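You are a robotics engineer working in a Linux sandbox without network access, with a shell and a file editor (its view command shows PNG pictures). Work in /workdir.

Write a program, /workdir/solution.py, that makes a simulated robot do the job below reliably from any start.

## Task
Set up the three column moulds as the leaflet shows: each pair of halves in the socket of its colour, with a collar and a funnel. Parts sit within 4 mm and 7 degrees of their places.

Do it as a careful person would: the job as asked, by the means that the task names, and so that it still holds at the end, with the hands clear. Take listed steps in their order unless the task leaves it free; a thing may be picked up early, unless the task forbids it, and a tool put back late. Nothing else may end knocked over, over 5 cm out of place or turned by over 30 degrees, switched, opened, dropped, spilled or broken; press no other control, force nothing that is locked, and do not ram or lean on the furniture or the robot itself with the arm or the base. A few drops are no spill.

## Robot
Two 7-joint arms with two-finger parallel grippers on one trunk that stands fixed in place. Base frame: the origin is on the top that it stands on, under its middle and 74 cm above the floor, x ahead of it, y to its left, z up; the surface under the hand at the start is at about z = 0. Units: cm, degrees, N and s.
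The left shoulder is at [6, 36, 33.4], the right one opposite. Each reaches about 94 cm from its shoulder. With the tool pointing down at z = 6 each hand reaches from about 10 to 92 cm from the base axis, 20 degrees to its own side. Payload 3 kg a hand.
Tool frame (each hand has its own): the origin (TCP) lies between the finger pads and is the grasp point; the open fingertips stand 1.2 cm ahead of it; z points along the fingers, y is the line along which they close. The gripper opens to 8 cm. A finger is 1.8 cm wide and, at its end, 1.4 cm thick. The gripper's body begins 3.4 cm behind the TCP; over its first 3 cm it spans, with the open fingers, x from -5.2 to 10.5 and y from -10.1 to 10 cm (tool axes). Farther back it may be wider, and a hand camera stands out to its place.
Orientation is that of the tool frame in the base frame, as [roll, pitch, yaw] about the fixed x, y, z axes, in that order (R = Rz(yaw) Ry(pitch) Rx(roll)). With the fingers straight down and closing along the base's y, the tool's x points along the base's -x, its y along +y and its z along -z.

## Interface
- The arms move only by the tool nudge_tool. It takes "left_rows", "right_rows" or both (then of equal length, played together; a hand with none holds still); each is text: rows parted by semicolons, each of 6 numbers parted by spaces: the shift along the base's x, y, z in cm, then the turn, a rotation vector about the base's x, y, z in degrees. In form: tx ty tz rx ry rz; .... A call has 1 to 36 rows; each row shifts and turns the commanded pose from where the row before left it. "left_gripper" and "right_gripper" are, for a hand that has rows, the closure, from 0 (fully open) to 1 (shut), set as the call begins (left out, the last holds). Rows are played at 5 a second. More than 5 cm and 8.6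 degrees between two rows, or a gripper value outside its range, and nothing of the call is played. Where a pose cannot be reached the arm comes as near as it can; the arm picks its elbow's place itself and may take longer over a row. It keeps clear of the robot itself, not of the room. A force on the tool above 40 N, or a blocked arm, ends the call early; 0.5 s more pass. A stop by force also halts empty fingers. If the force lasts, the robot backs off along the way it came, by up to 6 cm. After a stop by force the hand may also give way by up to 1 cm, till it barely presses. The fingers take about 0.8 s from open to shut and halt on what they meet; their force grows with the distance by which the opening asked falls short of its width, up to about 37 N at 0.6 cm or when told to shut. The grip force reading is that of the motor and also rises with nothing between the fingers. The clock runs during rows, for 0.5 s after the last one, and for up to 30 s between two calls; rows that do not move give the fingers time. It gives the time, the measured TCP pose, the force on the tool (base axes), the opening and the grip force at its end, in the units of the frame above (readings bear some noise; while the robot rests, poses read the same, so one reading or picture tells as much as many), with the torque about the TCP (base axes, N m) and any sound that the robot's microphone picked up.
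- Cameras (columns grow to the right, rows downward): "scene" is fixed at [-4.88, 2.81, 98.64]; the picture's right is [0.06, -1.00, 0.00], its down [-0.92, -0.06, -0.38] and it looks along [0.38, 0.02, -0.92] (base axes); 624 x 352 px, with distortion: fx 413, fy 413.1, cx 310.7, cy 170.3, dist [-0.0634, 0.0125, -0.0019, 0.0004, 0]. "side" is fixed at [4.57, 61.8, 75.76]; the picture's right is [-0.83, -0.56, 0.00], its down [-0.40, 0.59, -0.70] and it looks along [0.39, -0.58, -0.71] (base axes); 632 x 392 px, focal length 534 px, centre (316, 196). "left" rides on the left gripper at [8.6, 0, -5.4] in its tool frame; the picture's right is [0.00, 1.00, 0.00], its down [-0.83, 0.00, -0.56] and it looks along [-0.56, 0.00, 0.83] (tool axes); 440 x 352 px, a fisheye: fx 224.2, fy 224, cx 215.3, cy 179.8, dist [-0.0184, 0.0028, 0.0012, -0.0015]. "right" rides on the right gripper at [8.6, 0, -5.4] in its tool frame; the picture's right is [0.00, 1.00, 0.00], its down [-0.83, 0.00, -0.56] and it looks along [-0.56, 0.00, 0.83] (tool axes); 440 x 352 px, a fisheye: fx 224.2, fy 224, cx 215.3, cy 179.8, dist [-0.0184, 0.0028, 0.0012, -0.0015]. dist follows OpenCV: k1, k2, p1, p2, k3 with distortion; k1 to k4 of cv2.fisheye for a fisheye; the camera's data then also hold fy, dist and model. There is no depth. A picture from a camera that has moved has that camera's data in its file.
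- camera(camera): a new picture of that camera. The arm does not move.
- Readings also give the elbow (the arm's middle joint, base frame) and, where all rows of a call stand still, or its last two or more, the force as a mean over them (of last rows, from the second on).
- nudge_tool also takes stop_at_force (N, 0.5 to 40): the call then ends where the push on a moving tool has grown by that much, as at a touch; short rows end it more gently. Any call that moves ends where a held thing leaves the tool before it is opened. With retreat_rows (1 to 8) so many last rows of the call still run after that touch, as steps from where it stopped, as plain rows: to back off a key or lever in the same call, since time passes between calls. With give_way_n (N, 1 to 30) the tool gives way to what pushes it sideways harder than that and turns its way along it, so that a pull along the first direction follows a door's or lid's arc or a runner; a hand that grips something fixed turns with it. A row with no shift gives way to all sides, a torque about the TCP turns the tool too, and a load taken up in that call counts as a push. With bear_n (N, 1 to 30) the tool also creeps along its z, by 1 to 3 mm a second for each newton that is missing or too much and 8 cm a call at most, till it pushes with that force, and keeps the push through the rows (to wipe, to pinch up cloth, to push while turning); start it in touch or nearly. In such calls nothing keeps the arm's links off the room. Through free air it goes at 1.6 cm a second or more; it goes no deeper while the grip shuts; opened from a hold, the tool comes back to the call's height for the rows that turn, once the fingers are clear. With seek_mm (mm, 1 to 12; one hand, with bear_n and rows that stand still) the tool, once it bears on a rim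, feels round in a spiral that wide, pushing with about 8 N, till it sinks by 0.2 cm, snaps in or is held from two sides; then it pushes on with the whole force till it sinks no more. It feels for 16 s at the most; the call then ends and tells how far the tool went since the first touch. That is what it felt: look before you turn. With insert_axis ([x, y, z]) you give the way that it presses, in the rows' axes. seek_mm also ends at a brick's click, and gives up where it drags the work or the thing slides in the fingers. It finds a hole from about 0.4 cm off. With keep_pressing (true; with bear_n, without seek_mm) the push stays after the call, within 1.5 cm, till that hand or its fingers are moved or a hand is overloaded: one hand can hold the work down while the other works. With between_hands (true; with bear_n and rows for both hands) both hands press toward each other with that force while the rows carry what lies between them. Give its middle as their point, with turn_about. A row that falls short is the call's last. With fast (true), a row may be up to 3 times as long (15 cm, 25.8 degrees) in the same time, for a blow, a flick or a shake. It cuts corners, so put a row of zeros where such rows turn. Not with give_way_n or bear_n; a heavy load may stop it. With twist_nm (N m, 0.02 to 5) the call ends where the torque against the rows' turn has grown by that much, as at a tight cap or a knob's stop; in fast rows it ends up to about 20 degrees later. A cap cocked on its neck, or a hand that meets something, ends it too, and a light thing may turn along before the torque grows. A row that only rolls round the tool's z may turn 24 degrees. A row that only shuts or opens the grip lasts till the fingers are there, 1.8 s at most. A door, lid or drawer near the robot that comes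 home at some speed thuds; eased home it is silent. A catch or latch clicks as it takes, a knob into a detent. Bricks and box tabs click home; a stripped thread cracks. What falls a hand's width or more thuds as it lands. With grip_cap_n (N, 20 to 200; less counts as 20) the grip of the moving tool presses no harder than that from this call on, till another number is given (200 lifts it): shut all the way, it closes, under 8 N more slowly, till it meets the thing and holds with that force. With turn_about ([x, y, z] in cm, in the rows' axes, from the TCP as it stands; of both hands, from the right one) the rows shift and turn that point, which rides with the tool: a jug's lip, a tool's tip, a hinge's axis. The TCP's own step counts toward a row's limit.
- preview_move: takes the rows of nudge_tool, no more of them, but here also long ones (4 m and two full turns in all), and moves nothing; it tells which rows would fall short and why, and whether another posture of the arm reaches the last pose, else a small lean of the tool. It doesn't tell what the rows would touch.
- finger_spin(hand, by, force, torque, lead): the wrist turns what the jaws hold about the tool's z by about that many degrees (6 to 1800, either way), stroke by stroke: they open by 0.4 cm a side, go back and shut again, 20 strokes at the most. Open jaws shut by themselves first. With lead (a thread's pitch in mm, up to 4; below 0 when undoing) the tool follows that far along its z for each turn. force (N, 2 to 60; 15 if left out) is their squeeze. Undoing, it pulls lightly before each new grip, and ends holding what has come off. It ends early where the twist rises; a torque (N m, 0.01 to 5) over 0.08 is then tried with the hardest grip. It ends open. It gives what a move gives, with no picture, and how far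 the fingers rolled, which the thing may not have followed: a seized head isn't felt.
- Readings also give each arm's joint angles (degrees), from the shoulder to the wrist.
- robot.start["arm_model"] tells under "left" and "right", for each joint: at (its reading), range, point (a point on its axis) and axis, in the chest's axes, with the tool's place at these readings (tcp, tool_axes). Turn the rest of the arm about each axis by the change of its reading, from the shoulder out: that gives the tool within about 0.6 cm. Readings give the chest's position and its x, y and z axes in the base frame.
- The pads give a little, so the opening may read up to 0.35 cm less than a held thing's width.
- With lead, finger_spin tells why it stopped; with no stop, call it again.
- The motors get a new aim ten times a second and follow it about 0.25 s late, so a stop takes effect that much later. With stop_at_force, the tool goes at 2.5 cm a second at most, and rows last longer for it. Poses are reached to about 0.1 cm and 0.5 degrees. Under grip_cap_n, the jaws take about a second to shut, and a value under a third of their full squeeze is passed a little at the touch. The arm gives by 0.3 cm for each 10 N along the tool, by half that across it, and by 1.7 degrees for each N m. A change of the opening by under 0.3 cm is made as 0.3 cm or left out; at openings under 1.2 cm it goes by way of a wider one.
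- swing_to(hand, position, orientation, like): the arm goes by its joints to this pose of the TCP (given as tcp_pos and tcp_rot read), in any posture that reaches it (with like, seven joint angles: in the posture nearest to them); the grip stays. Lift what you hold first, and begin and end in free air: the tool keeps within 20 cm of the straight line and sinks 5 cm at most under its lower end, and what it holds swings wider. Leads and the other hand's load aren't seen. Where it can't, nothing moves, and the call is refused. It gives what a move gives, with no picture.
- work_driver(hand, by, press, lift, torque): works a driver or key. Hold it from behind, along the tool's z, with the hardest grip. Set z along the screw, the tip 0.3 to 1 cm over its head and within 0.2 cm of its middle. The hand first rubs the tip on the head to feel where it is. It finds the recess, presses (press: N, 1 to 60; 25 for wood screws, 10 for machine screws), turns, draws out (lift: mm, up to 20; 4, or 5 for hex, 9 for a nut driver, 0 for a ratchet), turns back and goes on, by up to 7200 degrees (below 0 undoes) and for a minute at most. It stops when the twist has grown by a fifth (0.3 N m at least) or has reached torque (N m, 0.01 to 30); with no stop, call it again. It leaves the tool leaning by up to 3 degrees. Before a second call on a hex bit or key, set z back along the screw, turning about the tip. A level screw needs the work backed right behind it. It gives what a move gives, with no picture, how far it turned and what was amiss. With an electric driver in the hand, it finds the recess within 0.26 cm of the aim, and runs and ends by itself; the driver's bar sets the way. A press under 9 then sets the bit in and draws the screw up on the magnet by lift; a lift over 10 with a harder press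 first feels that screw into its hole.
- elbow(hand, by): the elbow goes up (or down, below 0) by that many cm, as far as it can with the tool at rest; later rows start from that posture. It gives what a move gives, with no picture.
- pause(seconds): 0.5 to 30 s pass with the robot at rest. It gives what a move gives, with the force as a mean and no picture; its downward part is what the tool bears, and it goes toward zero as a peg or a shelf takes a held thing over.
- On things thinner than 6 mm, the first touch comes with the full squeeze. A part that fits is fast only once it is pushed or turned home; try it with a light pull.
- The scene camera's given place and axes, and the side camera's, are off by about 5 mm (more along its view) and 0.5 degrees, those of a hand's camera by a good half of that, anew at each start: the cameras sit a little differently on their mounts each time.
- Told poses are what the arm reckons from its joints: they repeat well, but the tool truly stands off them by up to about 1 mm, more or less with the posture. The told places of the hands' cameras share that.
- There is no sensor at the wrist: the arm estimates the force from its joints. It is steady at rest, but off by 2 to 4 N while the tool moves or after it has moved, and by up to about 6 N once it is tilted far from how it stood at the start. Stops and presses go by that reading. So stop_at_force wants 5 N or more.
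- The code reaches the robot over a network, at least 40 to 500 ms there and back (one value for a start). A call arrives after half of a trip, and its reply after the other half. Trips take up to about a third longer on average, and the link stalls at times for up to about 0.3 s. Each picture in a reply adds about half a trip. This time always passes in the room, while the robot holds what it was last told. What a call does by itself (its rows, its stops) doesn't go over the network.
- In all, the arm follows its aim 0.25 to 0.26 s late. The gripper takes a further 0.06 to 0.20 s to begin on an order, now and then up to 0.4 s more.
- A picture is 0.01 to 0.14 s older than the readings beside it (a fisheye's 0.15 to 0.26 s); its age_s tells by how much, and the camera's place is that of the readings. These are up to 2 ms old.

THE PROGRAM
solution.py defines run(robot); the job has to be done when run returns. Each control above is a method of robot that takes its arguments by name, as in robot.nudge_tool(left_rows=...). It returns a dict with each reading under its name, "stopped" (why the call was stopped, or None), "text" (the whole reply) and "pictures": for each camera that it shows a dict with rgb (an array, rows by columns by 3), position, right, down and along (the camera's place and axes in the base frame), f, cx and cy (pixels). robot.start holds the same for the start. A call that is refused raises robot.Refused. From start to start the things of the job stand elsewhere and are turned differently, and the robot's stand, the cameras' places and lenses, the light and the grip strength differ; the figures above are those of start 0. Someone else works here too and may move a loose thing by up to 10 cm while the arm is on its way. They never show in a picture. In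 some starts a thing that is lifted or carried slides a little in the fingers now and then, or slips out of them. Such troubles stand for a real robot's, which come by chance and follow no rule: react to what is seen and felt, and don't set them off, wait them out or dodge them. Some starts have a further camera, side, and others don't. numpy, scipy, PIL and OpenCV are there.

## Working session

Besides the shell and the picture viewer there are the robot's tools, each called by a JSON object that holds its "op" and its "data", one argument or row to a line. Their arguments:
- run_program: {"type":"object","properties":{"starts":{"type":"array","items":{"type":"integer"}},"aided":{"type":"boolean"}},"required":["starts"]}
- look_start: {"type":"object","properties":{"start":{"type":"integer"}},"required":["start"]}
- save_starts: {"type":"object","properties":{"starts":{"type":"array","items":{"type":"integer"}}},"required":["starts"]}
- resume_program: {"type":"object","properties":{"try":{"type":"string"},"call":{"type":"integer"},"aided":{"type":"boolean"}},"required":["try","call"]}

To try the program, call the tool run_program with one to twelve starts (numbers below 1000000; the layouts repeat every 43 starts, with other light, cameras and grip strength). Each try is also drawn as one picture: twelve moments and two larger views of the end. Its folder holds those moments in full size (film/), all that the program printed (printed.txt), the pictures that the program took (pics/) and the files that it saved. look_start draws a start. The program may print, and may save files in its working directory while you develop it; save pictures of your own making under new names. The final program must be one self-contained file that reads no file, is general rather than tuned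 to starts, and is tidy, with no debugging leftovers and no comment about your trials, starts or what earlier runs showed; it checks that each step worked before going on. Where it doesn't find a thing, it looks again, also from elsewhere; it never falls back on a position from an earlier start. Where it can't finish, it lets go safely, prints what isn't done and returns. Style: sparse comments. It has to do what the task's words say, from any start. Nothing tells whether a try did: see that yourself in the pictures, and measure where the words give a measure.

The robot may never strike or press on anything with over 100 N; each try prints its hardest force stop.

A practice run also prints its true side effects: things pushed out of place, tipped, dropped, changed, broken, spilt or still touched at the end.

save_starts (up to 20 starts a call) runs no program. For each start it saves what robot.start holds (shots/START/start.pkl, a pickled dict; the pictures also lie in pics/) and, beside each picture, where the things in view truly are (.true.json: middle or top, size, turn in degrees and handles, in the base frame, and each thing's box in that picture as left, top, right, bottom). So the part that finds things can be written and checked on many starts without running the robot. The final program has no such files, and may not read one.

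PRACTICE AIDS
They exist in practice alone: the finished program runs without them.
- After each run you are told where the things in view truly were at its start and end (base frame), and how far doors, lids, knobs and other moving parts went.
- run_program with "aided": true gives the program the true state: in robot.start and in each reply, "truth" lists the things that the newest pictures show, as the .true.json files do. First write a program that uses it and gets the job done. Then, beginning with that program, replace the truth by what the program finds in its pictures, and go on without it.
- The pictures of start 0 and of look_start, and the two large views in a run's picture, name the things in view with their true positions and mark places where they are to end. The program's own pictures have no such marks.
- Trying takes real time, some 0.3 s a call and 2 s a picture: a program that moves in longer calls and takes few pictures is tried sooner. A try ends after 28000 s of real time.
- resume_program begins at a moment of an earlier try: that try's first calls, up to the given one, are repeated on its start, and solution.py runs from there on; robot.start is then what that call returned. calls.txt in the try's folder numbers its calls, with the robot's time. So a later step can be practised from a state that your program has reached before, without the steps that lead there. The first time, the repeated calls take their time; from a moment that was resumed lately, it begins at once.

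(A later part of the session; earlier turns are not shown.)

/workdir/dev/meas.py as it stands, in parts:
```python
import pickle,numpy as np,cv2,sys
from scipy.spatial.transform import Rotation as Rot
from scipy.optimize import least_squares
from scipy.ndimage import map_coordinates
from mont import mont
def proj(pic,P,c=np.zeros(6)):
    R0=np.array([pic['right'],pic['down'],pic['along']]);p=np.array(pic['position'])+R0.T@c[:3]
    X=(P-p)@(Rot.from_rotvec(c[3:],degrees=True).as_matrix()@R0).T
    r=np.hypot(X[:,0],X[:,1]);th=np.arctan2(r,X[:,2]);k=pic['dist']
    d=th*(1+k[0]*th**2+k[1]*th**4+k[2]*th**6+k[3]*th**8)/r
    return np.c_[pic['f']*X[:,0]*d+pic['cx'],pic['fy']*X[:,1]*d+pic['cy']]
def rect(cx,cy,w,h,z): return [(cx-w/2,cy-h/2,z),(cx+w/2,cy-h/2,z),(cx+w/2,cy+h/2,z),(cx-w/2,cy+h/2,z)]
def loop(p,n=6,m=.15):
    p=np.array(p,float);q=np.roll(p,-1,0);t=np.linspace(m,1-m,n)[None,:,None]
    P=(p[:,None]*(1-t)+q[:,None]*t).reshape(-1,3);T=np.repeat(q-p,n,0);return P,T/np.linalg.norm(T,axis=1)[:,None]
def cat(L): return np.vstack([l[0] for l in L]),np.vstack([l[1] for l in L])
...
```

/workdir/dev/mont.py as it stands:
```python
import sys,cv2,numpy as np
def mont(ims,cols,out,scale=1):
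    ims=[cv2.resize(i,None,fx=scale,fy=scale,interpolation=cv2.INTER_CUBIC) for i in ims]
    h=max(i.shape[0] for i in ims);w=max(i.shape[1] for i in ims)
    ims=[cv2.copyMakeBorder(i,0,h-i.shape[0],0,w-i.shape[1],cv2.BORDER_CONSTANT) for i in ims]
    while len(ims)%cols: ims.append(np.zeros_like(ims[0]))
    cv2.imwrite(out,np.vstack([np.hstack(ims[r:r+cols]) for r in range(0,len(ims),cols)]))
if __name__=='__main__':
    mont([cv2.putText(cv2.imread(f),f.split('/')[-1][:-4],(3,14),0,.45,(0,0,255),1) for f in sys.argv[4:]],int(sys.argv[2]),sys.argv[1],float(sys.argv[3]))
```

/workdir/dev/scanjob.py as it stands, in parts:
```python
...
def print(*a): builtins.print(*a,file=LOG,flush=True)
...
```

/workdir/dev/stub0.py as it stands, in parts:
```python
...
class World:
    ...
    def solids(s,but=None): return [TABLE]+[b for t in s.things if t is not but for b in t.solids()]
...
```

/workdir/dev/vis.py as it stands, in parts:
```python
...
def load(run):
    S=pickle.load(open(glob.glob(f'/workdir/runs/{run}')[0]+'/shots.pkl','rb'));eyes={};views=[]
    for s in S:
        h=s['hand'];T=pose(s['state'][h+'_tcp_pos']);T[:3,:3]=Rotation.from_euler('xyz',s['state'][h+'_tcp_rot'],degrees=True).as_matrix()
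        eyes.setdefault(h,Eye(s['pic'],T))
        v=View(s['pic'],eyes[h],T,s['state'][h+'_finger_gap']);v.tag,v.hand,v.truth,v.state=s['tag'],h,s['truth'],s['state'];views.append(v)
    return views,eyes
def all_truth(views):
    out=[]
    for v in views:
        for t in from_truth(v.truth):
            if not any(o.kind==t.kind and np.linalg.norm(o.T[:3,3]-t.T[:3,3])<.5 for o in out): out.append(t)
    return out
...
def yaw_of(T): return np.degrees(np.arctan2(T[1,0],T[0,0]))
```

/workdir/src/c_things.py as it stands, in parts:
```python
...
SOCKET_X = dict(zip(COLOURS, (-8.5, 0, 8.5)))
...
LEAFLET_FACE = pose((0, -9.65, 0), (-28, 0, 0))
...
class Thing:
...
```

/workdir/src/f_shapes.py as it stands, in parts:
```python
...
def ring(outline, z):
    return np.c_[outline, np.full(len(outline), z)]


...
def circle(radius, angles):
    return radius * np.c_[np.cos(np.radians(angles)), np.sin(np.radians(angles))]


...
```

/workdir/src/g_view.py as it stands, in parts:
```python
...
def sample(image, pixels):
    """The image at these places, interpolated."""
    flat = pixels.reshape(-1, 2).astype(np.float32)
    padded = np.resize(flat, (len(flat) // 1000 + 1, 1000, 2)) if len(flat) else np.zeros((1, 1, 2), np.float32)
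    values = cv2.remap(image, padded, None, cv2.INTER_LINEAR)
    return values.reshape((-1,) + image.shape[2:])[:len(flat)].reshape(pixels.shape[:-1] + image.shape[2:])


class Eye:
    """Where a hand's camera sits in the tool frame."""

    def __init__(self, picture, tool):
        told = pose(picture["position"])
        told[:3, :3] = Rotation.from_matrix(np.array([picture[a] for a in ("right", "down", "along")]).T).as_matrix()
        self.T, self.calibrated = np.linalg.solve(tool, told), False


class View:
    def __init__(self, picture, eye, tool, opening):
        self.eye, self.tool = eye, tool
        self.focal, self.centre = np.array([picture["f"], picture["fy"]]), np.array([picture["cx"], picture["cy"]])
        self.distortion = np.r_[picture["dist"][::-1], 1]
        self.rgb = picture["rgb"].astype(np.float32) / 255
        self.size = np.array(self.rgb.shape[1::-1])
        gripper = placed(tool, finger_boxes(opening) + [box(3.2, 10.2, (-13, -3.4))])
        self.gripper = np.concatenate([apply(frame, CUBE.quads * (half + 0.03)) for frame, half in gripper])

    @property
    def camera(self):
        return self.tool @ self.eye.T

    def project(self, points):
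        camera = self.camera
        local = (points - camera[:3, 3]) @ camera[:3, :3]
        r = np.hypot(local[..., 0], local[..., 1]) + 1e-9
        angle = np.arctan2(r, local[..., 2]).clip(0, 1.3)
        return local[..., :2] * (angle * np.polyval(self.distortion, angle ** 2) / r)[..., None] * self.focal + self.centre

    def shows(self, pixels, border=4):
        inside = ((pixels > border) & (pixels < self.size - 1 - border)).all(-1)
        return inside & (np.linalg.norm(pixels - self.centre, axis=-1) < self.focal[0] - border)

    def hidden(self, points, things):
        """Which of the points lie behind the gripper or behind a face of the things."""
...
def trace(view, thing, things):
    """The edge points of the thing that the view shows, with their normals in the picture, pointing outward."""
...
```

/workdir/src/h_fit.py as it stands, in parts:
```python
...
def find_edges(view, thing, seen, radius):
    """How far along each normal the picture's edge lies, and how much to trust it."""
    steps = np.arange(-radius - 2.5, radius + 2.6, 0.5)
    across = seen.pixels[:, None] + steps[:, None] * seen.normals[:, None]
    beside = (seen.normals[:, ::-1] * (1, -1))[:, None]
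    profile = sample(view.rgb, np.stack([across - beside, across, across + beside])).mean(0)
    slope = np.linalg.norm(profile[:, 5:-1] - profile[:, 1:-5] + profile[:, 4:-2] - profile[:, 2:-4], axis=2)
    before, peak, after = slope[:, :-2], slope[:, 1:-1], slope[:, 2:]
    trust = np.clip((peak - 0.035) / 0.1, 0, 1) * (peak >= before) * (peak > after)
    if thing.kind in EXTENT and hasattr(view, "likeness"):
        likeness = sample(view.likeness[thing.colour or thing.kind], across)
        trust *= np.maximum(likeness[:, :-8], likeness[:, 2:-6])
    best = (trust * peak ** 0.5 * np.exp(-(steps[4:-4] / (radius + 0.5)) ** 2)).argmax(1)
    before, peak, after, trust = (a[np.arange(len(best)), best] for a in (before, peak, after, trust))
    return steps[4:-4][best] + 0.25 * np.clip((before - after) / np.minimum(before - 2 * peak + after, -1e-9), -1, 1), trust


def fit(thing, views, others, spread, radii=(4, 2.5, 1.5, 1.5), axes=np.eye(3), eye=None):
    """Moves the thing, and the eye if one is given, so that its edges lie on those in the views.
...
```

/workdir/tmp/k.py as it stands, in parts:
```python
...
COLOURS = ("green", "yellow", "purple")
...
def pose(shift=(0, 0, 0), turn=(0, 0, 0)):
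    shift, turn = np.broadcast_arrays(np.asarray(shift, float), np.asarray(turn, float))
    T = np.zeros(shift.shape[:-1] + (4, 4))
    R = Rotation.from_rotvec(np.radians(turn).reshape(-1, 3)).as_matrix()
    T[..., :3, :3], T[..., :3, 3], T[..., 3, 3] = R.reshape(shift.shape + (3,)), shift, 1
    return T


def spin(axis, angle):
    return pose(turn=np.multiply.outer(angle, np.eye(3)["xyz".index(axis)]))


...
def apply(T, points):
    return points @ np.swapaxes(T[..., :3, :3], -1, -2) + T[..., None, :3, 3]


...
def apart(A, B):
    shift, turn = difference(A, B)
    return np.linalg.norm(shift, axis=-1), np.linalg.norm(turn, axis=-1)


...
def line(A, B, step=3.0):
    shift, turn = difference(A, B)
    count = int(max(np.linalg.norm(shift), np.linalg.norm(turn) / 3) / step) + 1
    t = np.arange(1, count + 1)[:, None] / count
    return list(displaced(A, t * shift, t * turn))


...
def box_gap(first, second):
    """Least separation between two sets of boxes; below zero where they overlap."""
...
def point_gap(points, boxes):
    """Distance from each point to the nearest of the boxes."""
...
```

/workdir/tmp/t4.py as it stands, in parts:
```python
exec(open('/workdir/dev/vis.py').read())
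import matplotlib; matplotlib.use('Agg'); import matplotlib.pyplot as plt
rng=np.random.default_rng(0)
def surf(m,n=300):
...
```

View /workdir/tmp/a.png

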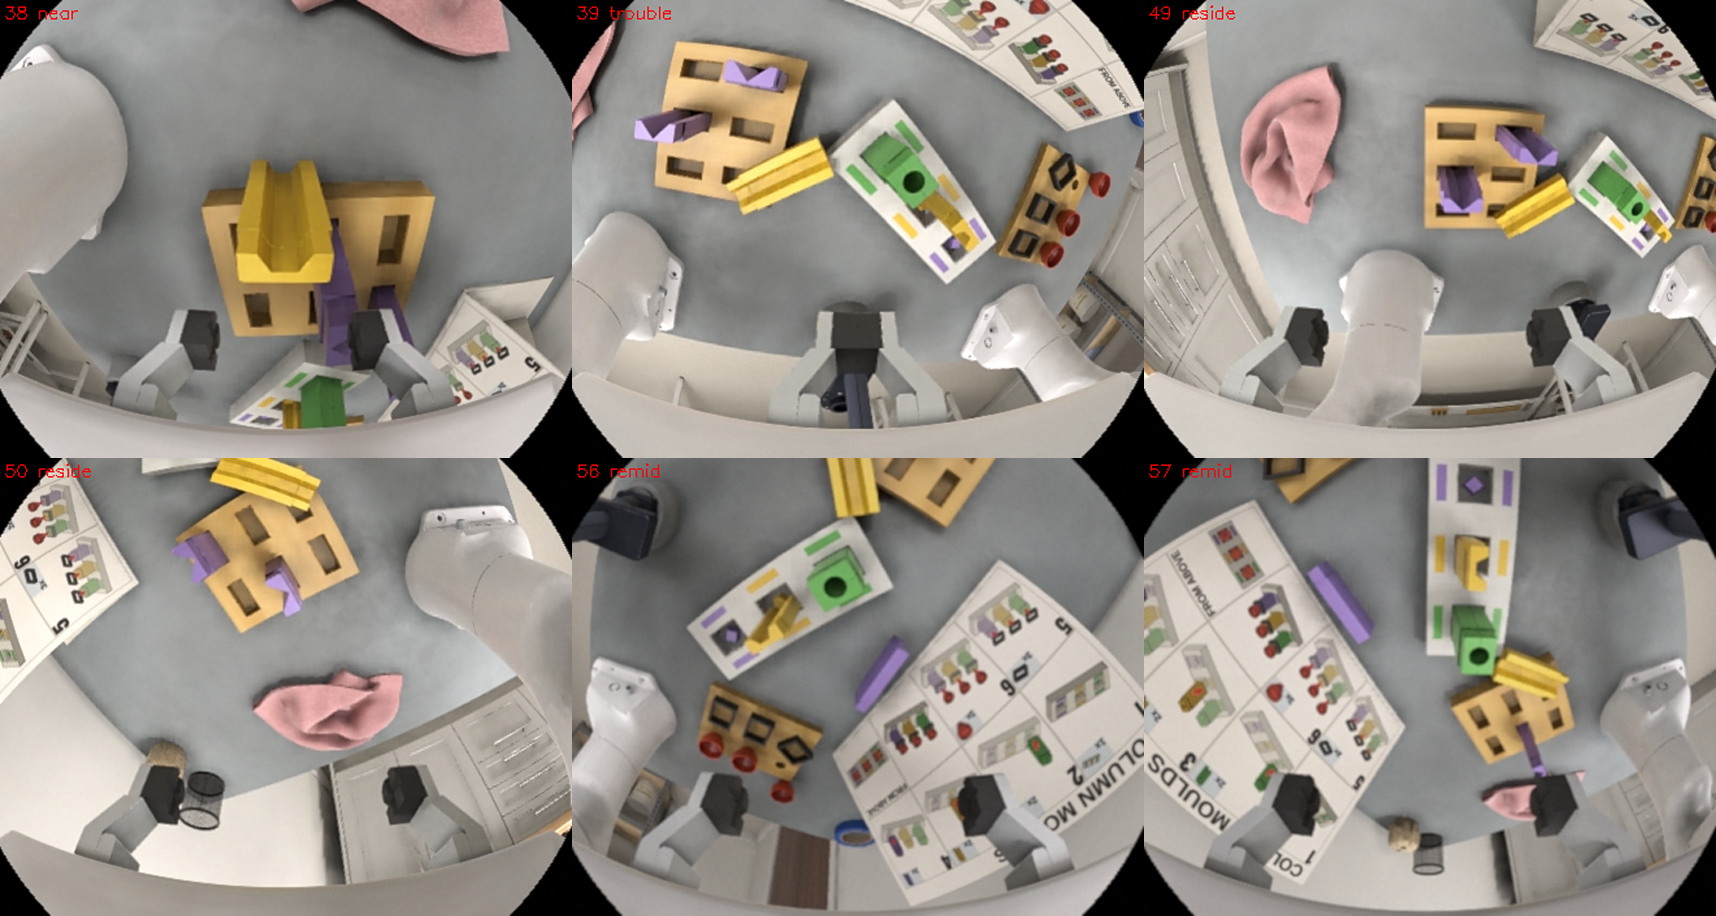

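```bash
cd /workdir; python - <<'E'
s=open('tmp/t4.py').read()
s=s.replace("import matplotlib; matplotlib.use('Agg'); import matplotlib.pyplot as plt\n","")
s=s[:s.index("fig,ax=")]
open('tmp/t4.py','w').write(s)
open('tmp/t5.py','w').write('''
import pickle,numpy as np,cv2
data=pickle.load(open('tmp/cols.pkl','rb'));rng=np.random.default_rng(0)
col=dict(green=(0,160,0),yellow=(0,200,230),purple=(200,0,160),funnel=(0,0,255),collar=(0,0,0),rack=(20,70,130),tray=(60,130,200),table=(200,200,0),stand=(255,0,0),leaflet=(200,180,255))
A=np.full((700,700,3),255,np.uint8);B=A.copy()
for g in np.arange(-.3,.71,.1):
    p=int((g+.3)*700);cv2.line(A,(p,0),(p,700),(220,220,220));cv2.line(A,(0,700-p),(700,700-p),(220,220,220));cv2.putText(A,'%.1f'%g,(p,695),0,.4,(0,0,0));cv2.putText(A,'%.1f'%g,(0,700-p),0,.4,(0,0,0))
for g in np.arange(0,2.1,.2):
    p=int(g*350);cv2.line(B,(p,0),(p,700),(220,220,220));cv2.line(B,(0,700-p),(700,700-p),(220,220,220));cv2.putText(B,'%.1f'%g,(p,695),0,.4,(0,0,0));cv2.putText(B,'%.1f'%(g/2),(0,700-p),0,.4,(0,0,0))
for k in('leaflet','stand','table','rack','tray','green','yellow','purple','funnel','collar'):
    d=data[k][rng.integers(len(data[k]),size=5000)];c=d[:,:3]/d[:,3:6]*d[:,4:5];s=c.sum(1)+.05
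    for im,x,y in((A,((c[:,0]-c[:,1])/s+.3)*700,700-((c[:,0]+c[:,1]-2*c[:,2])/2/s+.3)*700),(B,c.max(1)/d[:,7]*350,700-(1-c.min(1)/c.max(1))*700)):
        im[y.astype(int).clip(0,699),x.astype(int).clip(0,699)]=col[k]
cv2.imwrite('tmp/a.png',np.hstack([A,B]))
''')
E
python tmp/t4.py && python tmp/t5.py
```

```text
12 0 body [0.47 0.48 0.47] 0.1 med [0.39 0.41 0.42] 0.03
12 1 body [0.54 0.53 0.52] 0.04 med [0.49 0.49 0.49] 0.02
15 0 body [0.51 0.47 0.4 ] 0.05 med [0.45 0.42 0.36] 0.03
15 1 body [0.6  0.59 0.55] 0.05 med [0.44 0.43 0.4 ] 0.02
39 0 body [0.58 0.58 0.57] 0.04 med [0.49 0.5  0.5 ] 0.03
39 1 body [0.62 0.59 0.57] 0.06 med [0.5  0.5  0.48] 0.04
42 0 body [0.51 0.5  0.47] 0.06 med [0.47 0.48 0.45] 0.03
42 1 body [0.52 0.52 0.5 ] 0.09 med [0.43 0.45 0.42] 0.04
45 0 body [0.6  0.62 0.61] 0.09 med [0.49 0.53 0.52] 0.03
45 1 body [0.57 0.56 0.52] 0.03 med [0.47 0.47 0.44] 0.04
47 0 body [0.47 0.46 0.41] 0.06 med [0.37 0.38 0.35] 0.02
47 1 body [0.56 0.56 0.53] 0.04 med [0.45 0.47 0.44] 0.03
53 1 body [0.53 0.5  0.44] 0.04 med [0.44 0.42 0.38] 0.04
57 0 body [0.53 0.58 0.58] 0.05 med [0.45 0.51 0.51] 0.04
57 1 body [0.61 0.61 0.56] 0.05 med [0.56 0.57 0.52] 0.02
61 0 body [0.56 0.53 0.49] 0.1 med [0.45 0.44 0.41] 0.02
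61 1 body [0.52 0.52 0.49] 0.05 med [0.4  0.41 0.38] 0.04
66 0 body [0.71 0.69 0.66] 0.1 med [0.58 0.57 0.55] 0.03
66 1 body [0.59 0.56 0.54] 0.14 med [0.48 0.47 0.46] 0.05
68 0 body [0.58 0.58 0.56] 0.08 med [0.49 0.5  0.48] 0.03
68 1 body [0.56 0.55 0.51] 0.16 med [0.47 0.49 0.46] 0.02
76 0 body [0.52 0.5  0.48] 0.06 med [0.44 0.44 0.43] 0.02
76 1 body [0.51 0.49 0.48] 0.03 med [0.42 0.42 0.4 ] 0.04
78 1 body [0.46 0.46 0.44] 0.04 med [0.43 0.44 0.42] 0.04
84 1 body [0.49 0.52 0.53] 0.03 med [0.39 0.43 0.45] 0.03
```

View /workdir/tmp/a.png

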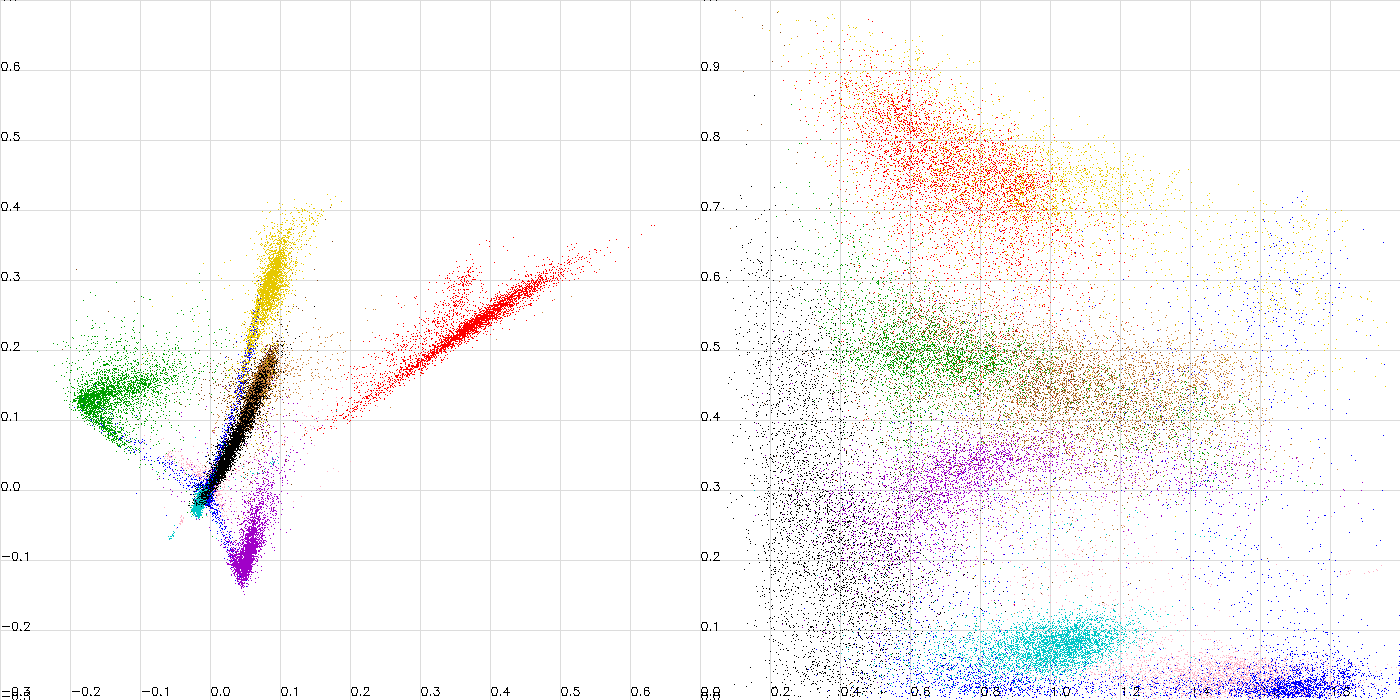

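```bash
cd /workdir; python - <<'E'
s=open('src/g_view.py').read()
s=s.replace('''class Eye:''','''def ramp(value, low, high):
    return np.clip((value - low) / (high - low), 0, 1)


def colour_classes(rgb, table_pixels):
    """How much each pixel looks like each material, from 0 to 1."""
    rgb = cv2.GaussianBlur(rgb, (0, 0), 0.6)
    some = rgb[::4, ::4].reshape(-1, 3)
    grey = np.median(some[(some.min(1) > 0.72 * some.max(1)) & (some.min(1) > 0.15)], 0)
    R, G, B = np.moveaxis(rgb * (grey.mean() / grey), 2, 0)
    a, b = (R - G) / (R + G + B + 0.05), (R / 2 + G / 2 - B) / (R + G + B + 0.05)
    value = np.max([R, G, B], 0)
    plain = sample(np.dstack([value, np.hypot(a, b)]), table_pixels)
    plain = plain[plain[:, 1] < 0.05, 0]
    value = value / (np.median(plain) if len(plain) > 30 else grey.mean())
    classes = {
        "green": ramp(-a, 0.03, 0.08) * ramp(b, 0, 0.04),
        "yellow": ramp(b - 1.5 * a, 0.07, 0.105) * ramp(a, 0, 0.03),
        "purple": ramp(a - 0.6 * b, 0.025, 0.06) * ramp(b, 0.06, 0.02) * ramp(a, 0, 0.015),
        "funnel": ramp(a - 0.6 * b, 0.05, 0.1) * ramp(a, 0.11, 0.18)}
    uncoloured = 1 - np.max(list(classes.values()), 0)
    classes["collar"] = ramp(value, 0.85, 0.6) * np.maximum(uncoloured, ramp(value, 0.4, 0.3) * 0.7)
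    classes["wood"] = ramp(b, 0.06, 0.1) * ramp(a, 0.015, 0.035) * ramp(value, 0.5, 0.7) * uncoloured
    classes["white"] = ramp(value, 1.12, 1.3) * ramp(np.hypot(a, b), 0.08, 0.05)
    return {name: image.astype(np.float32) for name, image in classes.items()}


class Eye:''')
s=s.replace('''for frame, half in gripper])
''','''for frame, half in gripper])
        table = self.project(np.mgrid[12:42:2, -44:45:2, 0:1].reshape(3, -1).T)
        self.likeness = colour_classes(self.rgb, table[self.shows(table)])
''')
s=s.replace('''        camera = self.camera
        local = (points - camera[:3, 3]) @ camera[:3, :3]
''','''        camera = self.camera
        local = (points - camera[:3, 3]) @ camera[:3, :3]
''')
open('src/g_view.py','w').write(s)
s=open('src/h_fit.py').read()
s=s.replace(' and hasattr(view, "likeness")','')
s+='''

def agreement(thing, views, others):
    """The share of the thing's edges that the views bear out, and how many edge points that rests on."""
    hits, total = 0, 1e-6
    for view in views:
        seen = trace(view, thing, others)
        miss, trust = find_edges(view, thing, seen, 1.5)
        weight = seen.weight * np.where(seen.outline | (thing.kind == "stand"), 1, 0.4)
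        hits, total = hits + weight @ (trust * np.exp(-(miss / 1.1) ** 2)), total + weight.sum()
    return hits / (total + 5), total
'''
open('src/h_fit.py','w').write(s)
E
cat > src/i_search.py <<'E'

# ---------------------------------------------------------------- searching the table

CELL = 0.4
GRID_LOW, GRID_SIZE = np.array([4, -58, 0.2]), (150, 290, 42)
PART_COUNT = {("half", "green"): 2, ("half", "yellow"): 2, ("half", "purple"): 2, ("collar", None): 3, ("funnel", None): 3}
FREE, UPRIGHT = (1, 1, 1, 15, 15, 15), (1, 1, 0.01, 0.01, 0.01, 4)


def evidence(views, names):
    """For each material, how surely the views together put it in each cell of the space over the table."""
    cells = (np.indices(GRID_SIZE, np.float32).reshape(3, -1).T * CELL + GRID_LOW).astype(np.float32)
    sums, weights = np.zeros((2, len(names), len(cells)), np.float32)
    for view in views:
        distance = np.linalg.norm(cells - view.camera[:3, 3].astype(np.float32), axis=1)
        near = np.flatnonzero(distance < 58)
        pixels = view.project(cells[near])
        shown = view.shows(pixels)
        near, (column, row) = near[shown], np.rint(pixels[shown]).astype(int).T
        free = np.ones(view.rgb.shape[:2], np.float32)
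        for quad in view.project(view.gripper):
            cv2.fillConvexPoly(free, np.rint(quad).astype(np.int32), 0)
        weight = cv2.erode(free, np.ones((9, 9)))[row, column] * (30 / np.maximum(distance[near], 25)) ** 2
        coloured = np.max([view.likeness[name] for name in COLOURS + ("funnel",)], 0)
        for k, name in enumerate(names):
            own = view.likeness[name]
            sums[k, near] += weight * own[row, column]
            weights[k, near] += weight * (1 - 0.6 * np.maximum(coloured - own, 0))[row, column]
    return dict(zip(names, (sums / (weights + 0.15)) ** 2))


def cell_offsets(points):
    return np.rint(points / CELL).astype(np.int32) @ np.array([GRID_SIZE[1] * GRID_SIZE[2], GRID_SIZE[2], 1], np.int32)


def cell_places(index):
    return np.stack(np.unravel_index(index, GRID_SIZE), -1) * CELL + GRID_LOW


def grid(*axes):
    return np.array(list(itertools.product(*(np.atleast_1d(axis) for axis in axes))), float)


def around(x, y, z):
    return np.vstack([grid((-x, x), np.linspace(-y, y, 7)[1:-1], z), grid(np.linspace(-x, x, 7)[1:-1], (-y, y), z)])


# Where a fixture shows which material: (material, weight, points).
SIGNS = {
    "stand": [(colour, 1, grid(x + np.array([-1.4, 0, 1.4]), (-3.65, 3.65), 3.3)) for colour, x in SOCKET_X.items()]
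             + [("white", 1, grid((-12, -4.25, 4.25, 12), (-4, -2, 0, 2, 4), 3.3)), ("white", -1, around(14.2, 6.2, 3.3))],
    "rack": [("wood", 1, around(6.7, 7.7, 2.6)), ("wood", 0.5, grid((-4, 0, 4), (-2.8, 2.8), 2.6)),
             ("wood", -1, around(8.5, 9.5, 2.6))],
    "tray": [("wood", 1, around(6.8, 9.3, 1.4)), ("wood", 0.5, grid(0, (-7, -3.3, 0, 3.3, 7), 1.4)),
             ("wood", -1, around(8.5, 11, 1.4))],
    "leaflet": [("white", 1, apply(LEAFLET_FACE, grid(np.linspace(-20, 20, 15), 0, (0.9, 6, 12)))),
                ("white", 1, apply(LEAFLET_FACE, grid((-20, 20), 0, np.arange(1, 13, 2)))),
                ("white", -1, apply(LEAFLET_FACE, grid((-22.5, 22.5), 0, np.arange(1, 9, 2)))),
                ("white", -1, grid(np.linspace(-20, 20, 15), -11, 0.2))],
}


def find_fixture(kind, found, views, others):
    """The fixture, where it agrees best with the views."""
    anchors = cell_offsets(grid(np.arange(0, GRID_SIZE[0], 2), np.arange(0, GRID_SIZE[1], 2), 0) * CELL)
    turns = spin("z", np.arange(0, 180 if kind in ("rack", "tray") else 360, 4))
    scores = np.zeros((len(turns), len(anchors)), np.float32)
    for name, weight, points in SIGNS[kind]:
        for score, offsets in zip(scores, cell_offsets(apply(turns, points) - (0, 0, GRID_LOW[2]))):
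            score += weight * found[name].take(offsets[:, None] + anchors, mode="clip").mean(0)
    tried = []
    for turn, anchor in zip(*np.unravel_index(np.argsort(-scores, axis=None)[:300], scores.shape)):
        T = pose(cell_places(anchors[anchor]) * (1, 1, 0)) @ turns[turn]
        if len(tried) < 4 and all(np.dot(apart(T, other), (1, 0.1)) > 3 for other, _ in tried):
            tried.append((T, Thing(kind, None, T)))
    for _, thing in tried:
        fit(thing, views, others, UPRIGHT, (8, 6, 4, 3, 2))
    return max((thing for _, thing in tried), key=lambda thing: agreement(thing, views, others)[0])


def orientations(step, most, rolls):
    """Poses whose z axes lean by up to most degrees, about step apart, each with these rolls."""
    leans = [spin("z", a) @ spin("y", lean) for lean in np.arange(0, most + 1, step)
             for a in np.linspace(0, 360, max(round(360 / step * np.sin(np.radians(lean))), 1), endpoint=False)]
    return (np.array(leans)[:, None] @ spin("z", np.asarray(rolls, float))).reshape(-1, 4, 4)


# The search poses of a part, points in its material (the first is the anchor) and points just outside it.
Probe = namedtuple("Probe", "turns inside outside twins")
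PROBES = {
    "half": Probe(orientations(11.25, 90, np.arange(0, 180, 15)),
                  np.vstack([[(0, 0, 0)], grid((-1.7, 1.7), 0, (5.1, -5.1, 2)), grid((-1.7, 1.7), (-0.5, 0.5), (-3, 0, 4.8))]),
                  np.vstack([grid((-2.9, 2.9), 0, (-4, 0, 3, 5)), grid((-1.3, 1.3), (-1.6, 1.6), (-4, 0, 3, 5)),
                             grid((-1.5, 0, 1.5), 0, (-6.3, 6.3))]),
                  pose(turn=[(0, 0, 0), (0, 0, 180), (180, 0, 0), (0, 180, 0)])),
    "collar": Probe(orientations(15, 90, np.arange(0, 360, 10)),
                    np.vstack([[(0, 1.92, 0.4)], grid((-2.3, 2.3), (-1.9, 1.9), 0.4), [(0, -1.92, 0.4)],
                               around(2.32, 1.92, (-0.4, 0.5))]),
                    np.vstack([around(3.2, 2.8, 0.6), around(1.3, 0.9, 0.7)]), np.eye(4)[None]),
    "funnel": Probe(orientations(15, 180, [0]),
                    np.vstack([[(0, 0, 0)], ring(circle(2.1, np.r_[0:360:90]), 1.9), [(0, 0, -1.9), (0, 0, -1.2)],
                               ring(circle(2.1, np.r_[45:360:90]), 1.9), ring(circle(1.1, np.r_[0:360:90]), -0.3)]),
                    np.vstack([ring(circle(r, np.r_[0:360:45]), z) for r, z in ((3.1, 1.8), (2.3, -0.8), (1.5, -2), (2, 3))]),
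                    np.eye(4)[None]),
}


def likely_poses(kind, found, vague, count):
    """Distinct poses in which a part fills the cells found for its material and leaves those round it empty."""
    turns, inside, outside, twins = PROBES[kind]
    anchors = np.flatnonzero(found > 0.3)
    anchors = anchors[np.argsort(-found[anchors])[:8000]].astype(np.int32)
    within, without = (cell_offsets(apply(turns, points - inside[0])) for points in (inside, outside))
    filled = np.maximum(found, vague)
    rough = sum(filled.take(offsets[:, None] + anchors, mode="clip") for offsets in within.T[:7])
    turn, anchor = np.nonzero(rough > max(2.5, np.percentile(rough[::5, ::3], 97) if rough.size else 0))
    anchor = anchors[anchor]
    score = (filled.take(within[turn] + anchor[:, None], mode="clip").mean(1)
             - found.take(without[turn] + anchor[:, None], mode="clip").mean(1))
    order = np.argsort(-score)[:40000]
    poses = pose(cell_places(anchor[order])) @ turns[turn[order]] @ pose(-inside[0])
    chosen, nearby = [], np.zeros(len(poses))
    while len(poses) and len(chosen) < count:
        best = poses[0]
        chosen.append(best)
        distance = np.linalg.norm(poses[:, :3, 3] - best[:3, 3], axis=1)
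        alike = np.einsum("nij,ij->nj", poses[:, :3, :3], best[:3, :3])
        alike = alike[:, 2] > 0.9 if kind == "funnel" else np.abs(alike).min(1) > 0.93
        nearby += distance < 2.2
        keep = ~(alike & (distance < 1.1)) & (nearby < 3)
        poses, nearby = poses[keep], nearby[keep]
    return [T @ twin for T in chosen for twin in twins]


def best_views(views, point, count=4):
    shown = [view for view in views if view.shows(view.project(point), 14) and not view.hidden(point[None], [])[0]]
    return sorted(shown, key=lambda view: np.linalg.norm(view.camera[:3, 3] - point))[:count]


def overlap(first, second):
    return box_gap(first.solids(), second.solids()) < -0.35 and apart(first.T, second.T)[0] < 8


def find_parts(kind, colour, wanted, found, vague, views, others):
    """Up to wanted parts of one sort, the surest first."""
    tried = []
    for T in likely_poses(kind, found, vague, 3 * wanted + 4):
        part, near = Thing(kind, colour, T), best_views(views, T[:3, 3], 5)
        if len(near) > 1:
            fit(part, near, others, FREE, (4, 3, 2, 1.5, 1.5))
            part.score = agreement(part, near, others)[0]
            tried.append(part)
    parts = []
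    for part in sorted(tried, key=lambda part: -part.score):
        if len(parts) < wanted and not any(overlap(part, other) for other in parts):
            parts.append(part)
    return parts
E
cat > tmp/t6.py <<'E'
exec(open('/workdir/dev/vis.py').read())
def err(p,things):
    c=[t for t in things if t.kind==p.kind and t.colour==p.colour]
    if not c: return 'no truth'
    t=min(c,key=lambda t:apart(t.T,p.T)[0]);dy=(yaw_of(p.T)-yaw_of(t.T)+180)%360-180
    if p.kind in('collar','rack','tray'): dy=(dy+90)%180-90
    if p.kind=='funnel': dy=0
    tl=np.degrees(np.arccos(p.T[2,2] if p.kind!='collar' else abs(p.T[2,2])))
    return np.r_[p.T[:3,3]-t.T[:3,3],dy,tl-t.tilt]
for run in sys.argv[1:]:
    views,eyes=load(run);views=[v for v in views[:16] if v.tag in('mid','side','stand')];truth=all_truth(views);t0=time.time()
    first=[v for v in views if v.hand=='left' and v.tag=='mid']
    st=find_fixture('stand',evidence(first,COLOURS+('white',)),first,[]);print(run,'stand',err(st,truth),agreement(st,first,[]),round(time.time()-t0,1))
    for h in eyes: fit(st,[v for v in views if v.hand==h and v.tag!='side'],[],UPRIGHT,(8,6,4,3,2,1.5,1.5),eye=eyes[h])
    found=evidence(views,COLOURS+('funnel','collar','wood','white'));things=[st];print(' volume',round(time.time()-t0,1))
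    for k in('leaflet','rack','tray'):
        t=find_fixture(k,found,views,things);print(' ',k,err(t,truth),np.round(agreement(t,views,things),2),round(time.time()-t0,1));things.append(t)
    cells=cell_places(np.arange(np.prod(GRID_SIZE)));vague=np.zeros(len(cells),np.float32);low=cells[:,2]<3.4
    vague[low]=.4*(point_gap(cells[low],[b for t in things if t.kind!='leaflet' for b in t.solids()])==0)
    for (k,c),n in PART_COUNT.items():
        ps=find_parts(k,c,n+1,found[c or k],vague,views,things)
        for p in ps: print(' ',p,round(p.score,2),err(p,truth))
        things+=ps[:n]
    print(' time',round(time.time()-t0,1))
E
python tmp/t6.py 009_start12
```

```text
009_start12 stand [ 0.25  0.27  0.   -0.02  0.  ] (np.float64(0.4604045135336504), np.float64(768.3542229423643)) 1.1
 volume 4.9
  leaflet [ 0.25  0.03  0.   -0.29  0.  ] [  0.64 502.71] 5.4
  rack [-0.01  0.04 -0.   -0.14  0.  ] [  0.62 848.55] 5.8
  tray [-0.02 -0.   -0.    0.35  0.  ] [   0.76 1044.75] 6.2
  green half 0.65 [-0.    0.07 -0.01  0.4   0.3 ]
  green half 0.56 [-0.07  0.   -0.01  0.85  0.82]
  green half 0.13 [  -8.91  -25.48   -5.05 -123.83   92.78]
  yellow half 0.61 [-0.02  0.03  0.02  0.94  0.15]
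  yellow half 0.52 [-0.08  0.   -0.03  0.06  1.03]
  purple half 0.68 [ 0.02  0.01 -0.04  0.53  0.47]
  purple half 0.66 [-0.01  0.05 -0.03  0.41  0.14]
  purple half 0.1 [  2.9  -25.22  -4.78  55.18  83.06]
  collar 0.67 [ 0.03 -0.02 -0.19  0.55  2.37]
  collar 0.66 [-0.02 -0.03 -0.29  0.1   1.3 ]
  collar 0.25 [-16.89  19.65   5.51  61.76  76.44]
  collar 0.2 [-17.47  20.74   0.39 -87.45  83.14]
  funnel 0.62 [-0.    0.03 -0.08  0.    1.24]
  funnel 0.61 [ 0.2  -0.31 -0.46  0.   13.9 ]
  funnel 0.53 [-0.04 -0.09 -0.25  0.    3.92]
 time 18.2
```

```bash
cd /workdir && ls -la . src dev tmp | head -100 && wc -l src/*.py dev/*.py
```

```text
.:
total 72
drwxr-xr-x  9 agent agent  4096 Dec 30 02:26 .
drwxr-xr-x 22 root  root   4096 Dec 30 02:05 ..
drwxr-xr-x  2 agent agent  4096 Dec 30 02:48 dev
drwxr-xr-x  2 agent agent  4096 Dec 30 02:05 pics
drwxr-xr-x 21 agent agent  4096 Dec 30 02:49 runs
drwxr-xr-x 62 agent agent  4096 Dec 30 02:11 shots
-rw-r--r--  1 agent agent 35958 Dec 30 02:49 solution.py
drwxr-xr-x  2 agent agent  4096 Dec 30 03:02 src
drwxr-xr-x  3 agent agent  4096 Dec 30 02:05 start0
drwxr-xr-x  2 agent agent  4096 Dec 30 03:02 tmp

dev:
total 84
drwxr-xr-x 2 agent agent 4096 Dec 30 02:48 .
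drwxr-xr-x 9 agent agent 4096 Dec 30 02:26 ..
-rw-r--r-- 1 agent agent 1550 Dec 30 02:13 base.py
-rw-r--r-- 1 agent agent 1186 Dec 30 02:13 e1.py
-rw-r--r-- 1 agent agent 2236 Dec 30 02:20 e2.py
-rw-r--r-- 1 agent agent 2146 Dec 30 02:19 kin0.py
-rw-r--r-- 1 agent agent 3379 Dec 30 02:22 kin1.py
-rw-r--r-- 1 agent agent 3842 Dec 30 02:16 meas.py
-rw-r--r-- 1 agent agent  793 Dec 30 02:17 meas2.py
-rw-r--r-- 1 agent agent 2948 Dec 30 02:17 meas3.py
-rw-r--r-- 1 agent agent  641 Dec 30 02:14 mont.py
-rw-r--r-- 1 agent agent  646 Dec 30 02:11 ov.py
-rw-r--r-- 1 agent agent 1040 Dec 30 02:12 ov2.py
-rw-r--r-- 1 agent agent 4163 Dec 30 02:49 scanjob.py
-rw-r--r-- 1 agent agent  319 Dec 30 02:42 show.py
-rw-r--r-- 1 agent agent 5778 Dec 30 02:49 stub0.py
-rw-r--r-- 1 agent agent 7487 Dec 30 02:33 stubjob.py
-rw-r--r-- 1 agent agent 2129 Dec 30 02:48 vis.py

src:
total 76
drwxr-xr-x 2 agent agent  4096 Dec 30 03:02 .
drwxr-xr-x 9 agent agent  4096 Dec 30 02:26 ..
-rw-r--r-- 1 agent agent  4232 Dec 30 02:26 a_head.py
-rw-r--r-- 1 agent agent 10866 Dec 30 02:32 b_arm.py
-rw-r--r-- 1 agent agent  4546 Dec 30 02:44 c_things.py
-rw-r--r-- 1 agent agent  3264 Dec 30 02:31 d_plan.py
-rw-r--r-- 1 agent agent  3109 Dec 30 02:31 e_body.py
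-rw-r--r-- 1 agent agent  4213 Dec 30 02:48 f_shapes.py
-rw-r--r-- 1 agent agent  6312 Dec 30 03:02 g_view.py
-rw-r--r-- 1 agent agent  3697 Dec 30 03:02 h_fit.py
-rw-r--r-- 1 agent agent  8696 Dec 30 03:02 i_search.py

tmp:
total 23212
drwxr-xr-x 2 agent agent    4096 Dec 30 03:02 .
drwxr-xr-x 9 agent agent    4096 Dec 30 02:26 ..
-rw-r--r-- 1 agent agent  214097 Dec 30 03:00 a.png
-rw-r--r-- 1 agent agent 3799697 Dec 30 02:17 b.png
-rw-r--r-- 1 agent agent 3783680 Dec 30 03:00 cols.pkl
-rw-r--r-- 1 agent agent   15921 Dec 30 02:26 k.py
-rw-r--r-- 1 agent agent 4104447 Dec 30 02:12 ov0.png
-rw-r--r-- 1 agent agent 3939747 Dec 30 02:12 ov1.png
-rw-r--r-- 1 agent agent 3898771 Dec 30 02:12 ov2.png
-rw-r--r-- 1 agent agent 3960241 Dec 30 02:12 ov3.png
-rw-r--r-- 1 agent agent     511 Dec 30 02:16 standfit.pkl
-rw-r--r-- 1 agent agent     941 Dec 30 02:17 standfit2.pkl
-rw-r--r-- 1 agent agent     821 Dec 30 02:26 t1.py
-rw-r--r-- 1 agent agent    1290 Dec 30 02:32 t2.py
-rw-r--r-- 1 agent agent     647 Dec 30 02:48 t3.py
-rw-r--r-- 1 agent agent    2495 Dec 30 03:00 t4.py
-rw-r--r-- 1 agent agent    1253 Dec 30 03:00 t5.py
-rw-r--r-- 1 agent agent    1712 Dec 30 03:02 t6.py
  128 src/a_head.py
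  213 src/b_arm.py
  102 src/c_things.py
   80 src/d_plan.py
   68 src/e_body.py
  102 src/f_shapes.py
  123 src/g_view.py
   62 src/h_fit.py
  157 src/i_search.py
   30 dev/base.py
   26 dev/e1.py
   40 dev/e2.py
   38 dev/kin0.py
   52 dev/kin1.py
   57 dev/meas.py
   15 dev/meas2.py
   51 dev/meas3.py
    9 dev/mont.py
   13 dev/ov.py
   19 dev/ov2.py
   70 dev/scanjob.py
    6 dev/show.py
   85 dev/stub0.py
  109 dev/stubjob.py
   38 dev/vis.py
 1693 total
```

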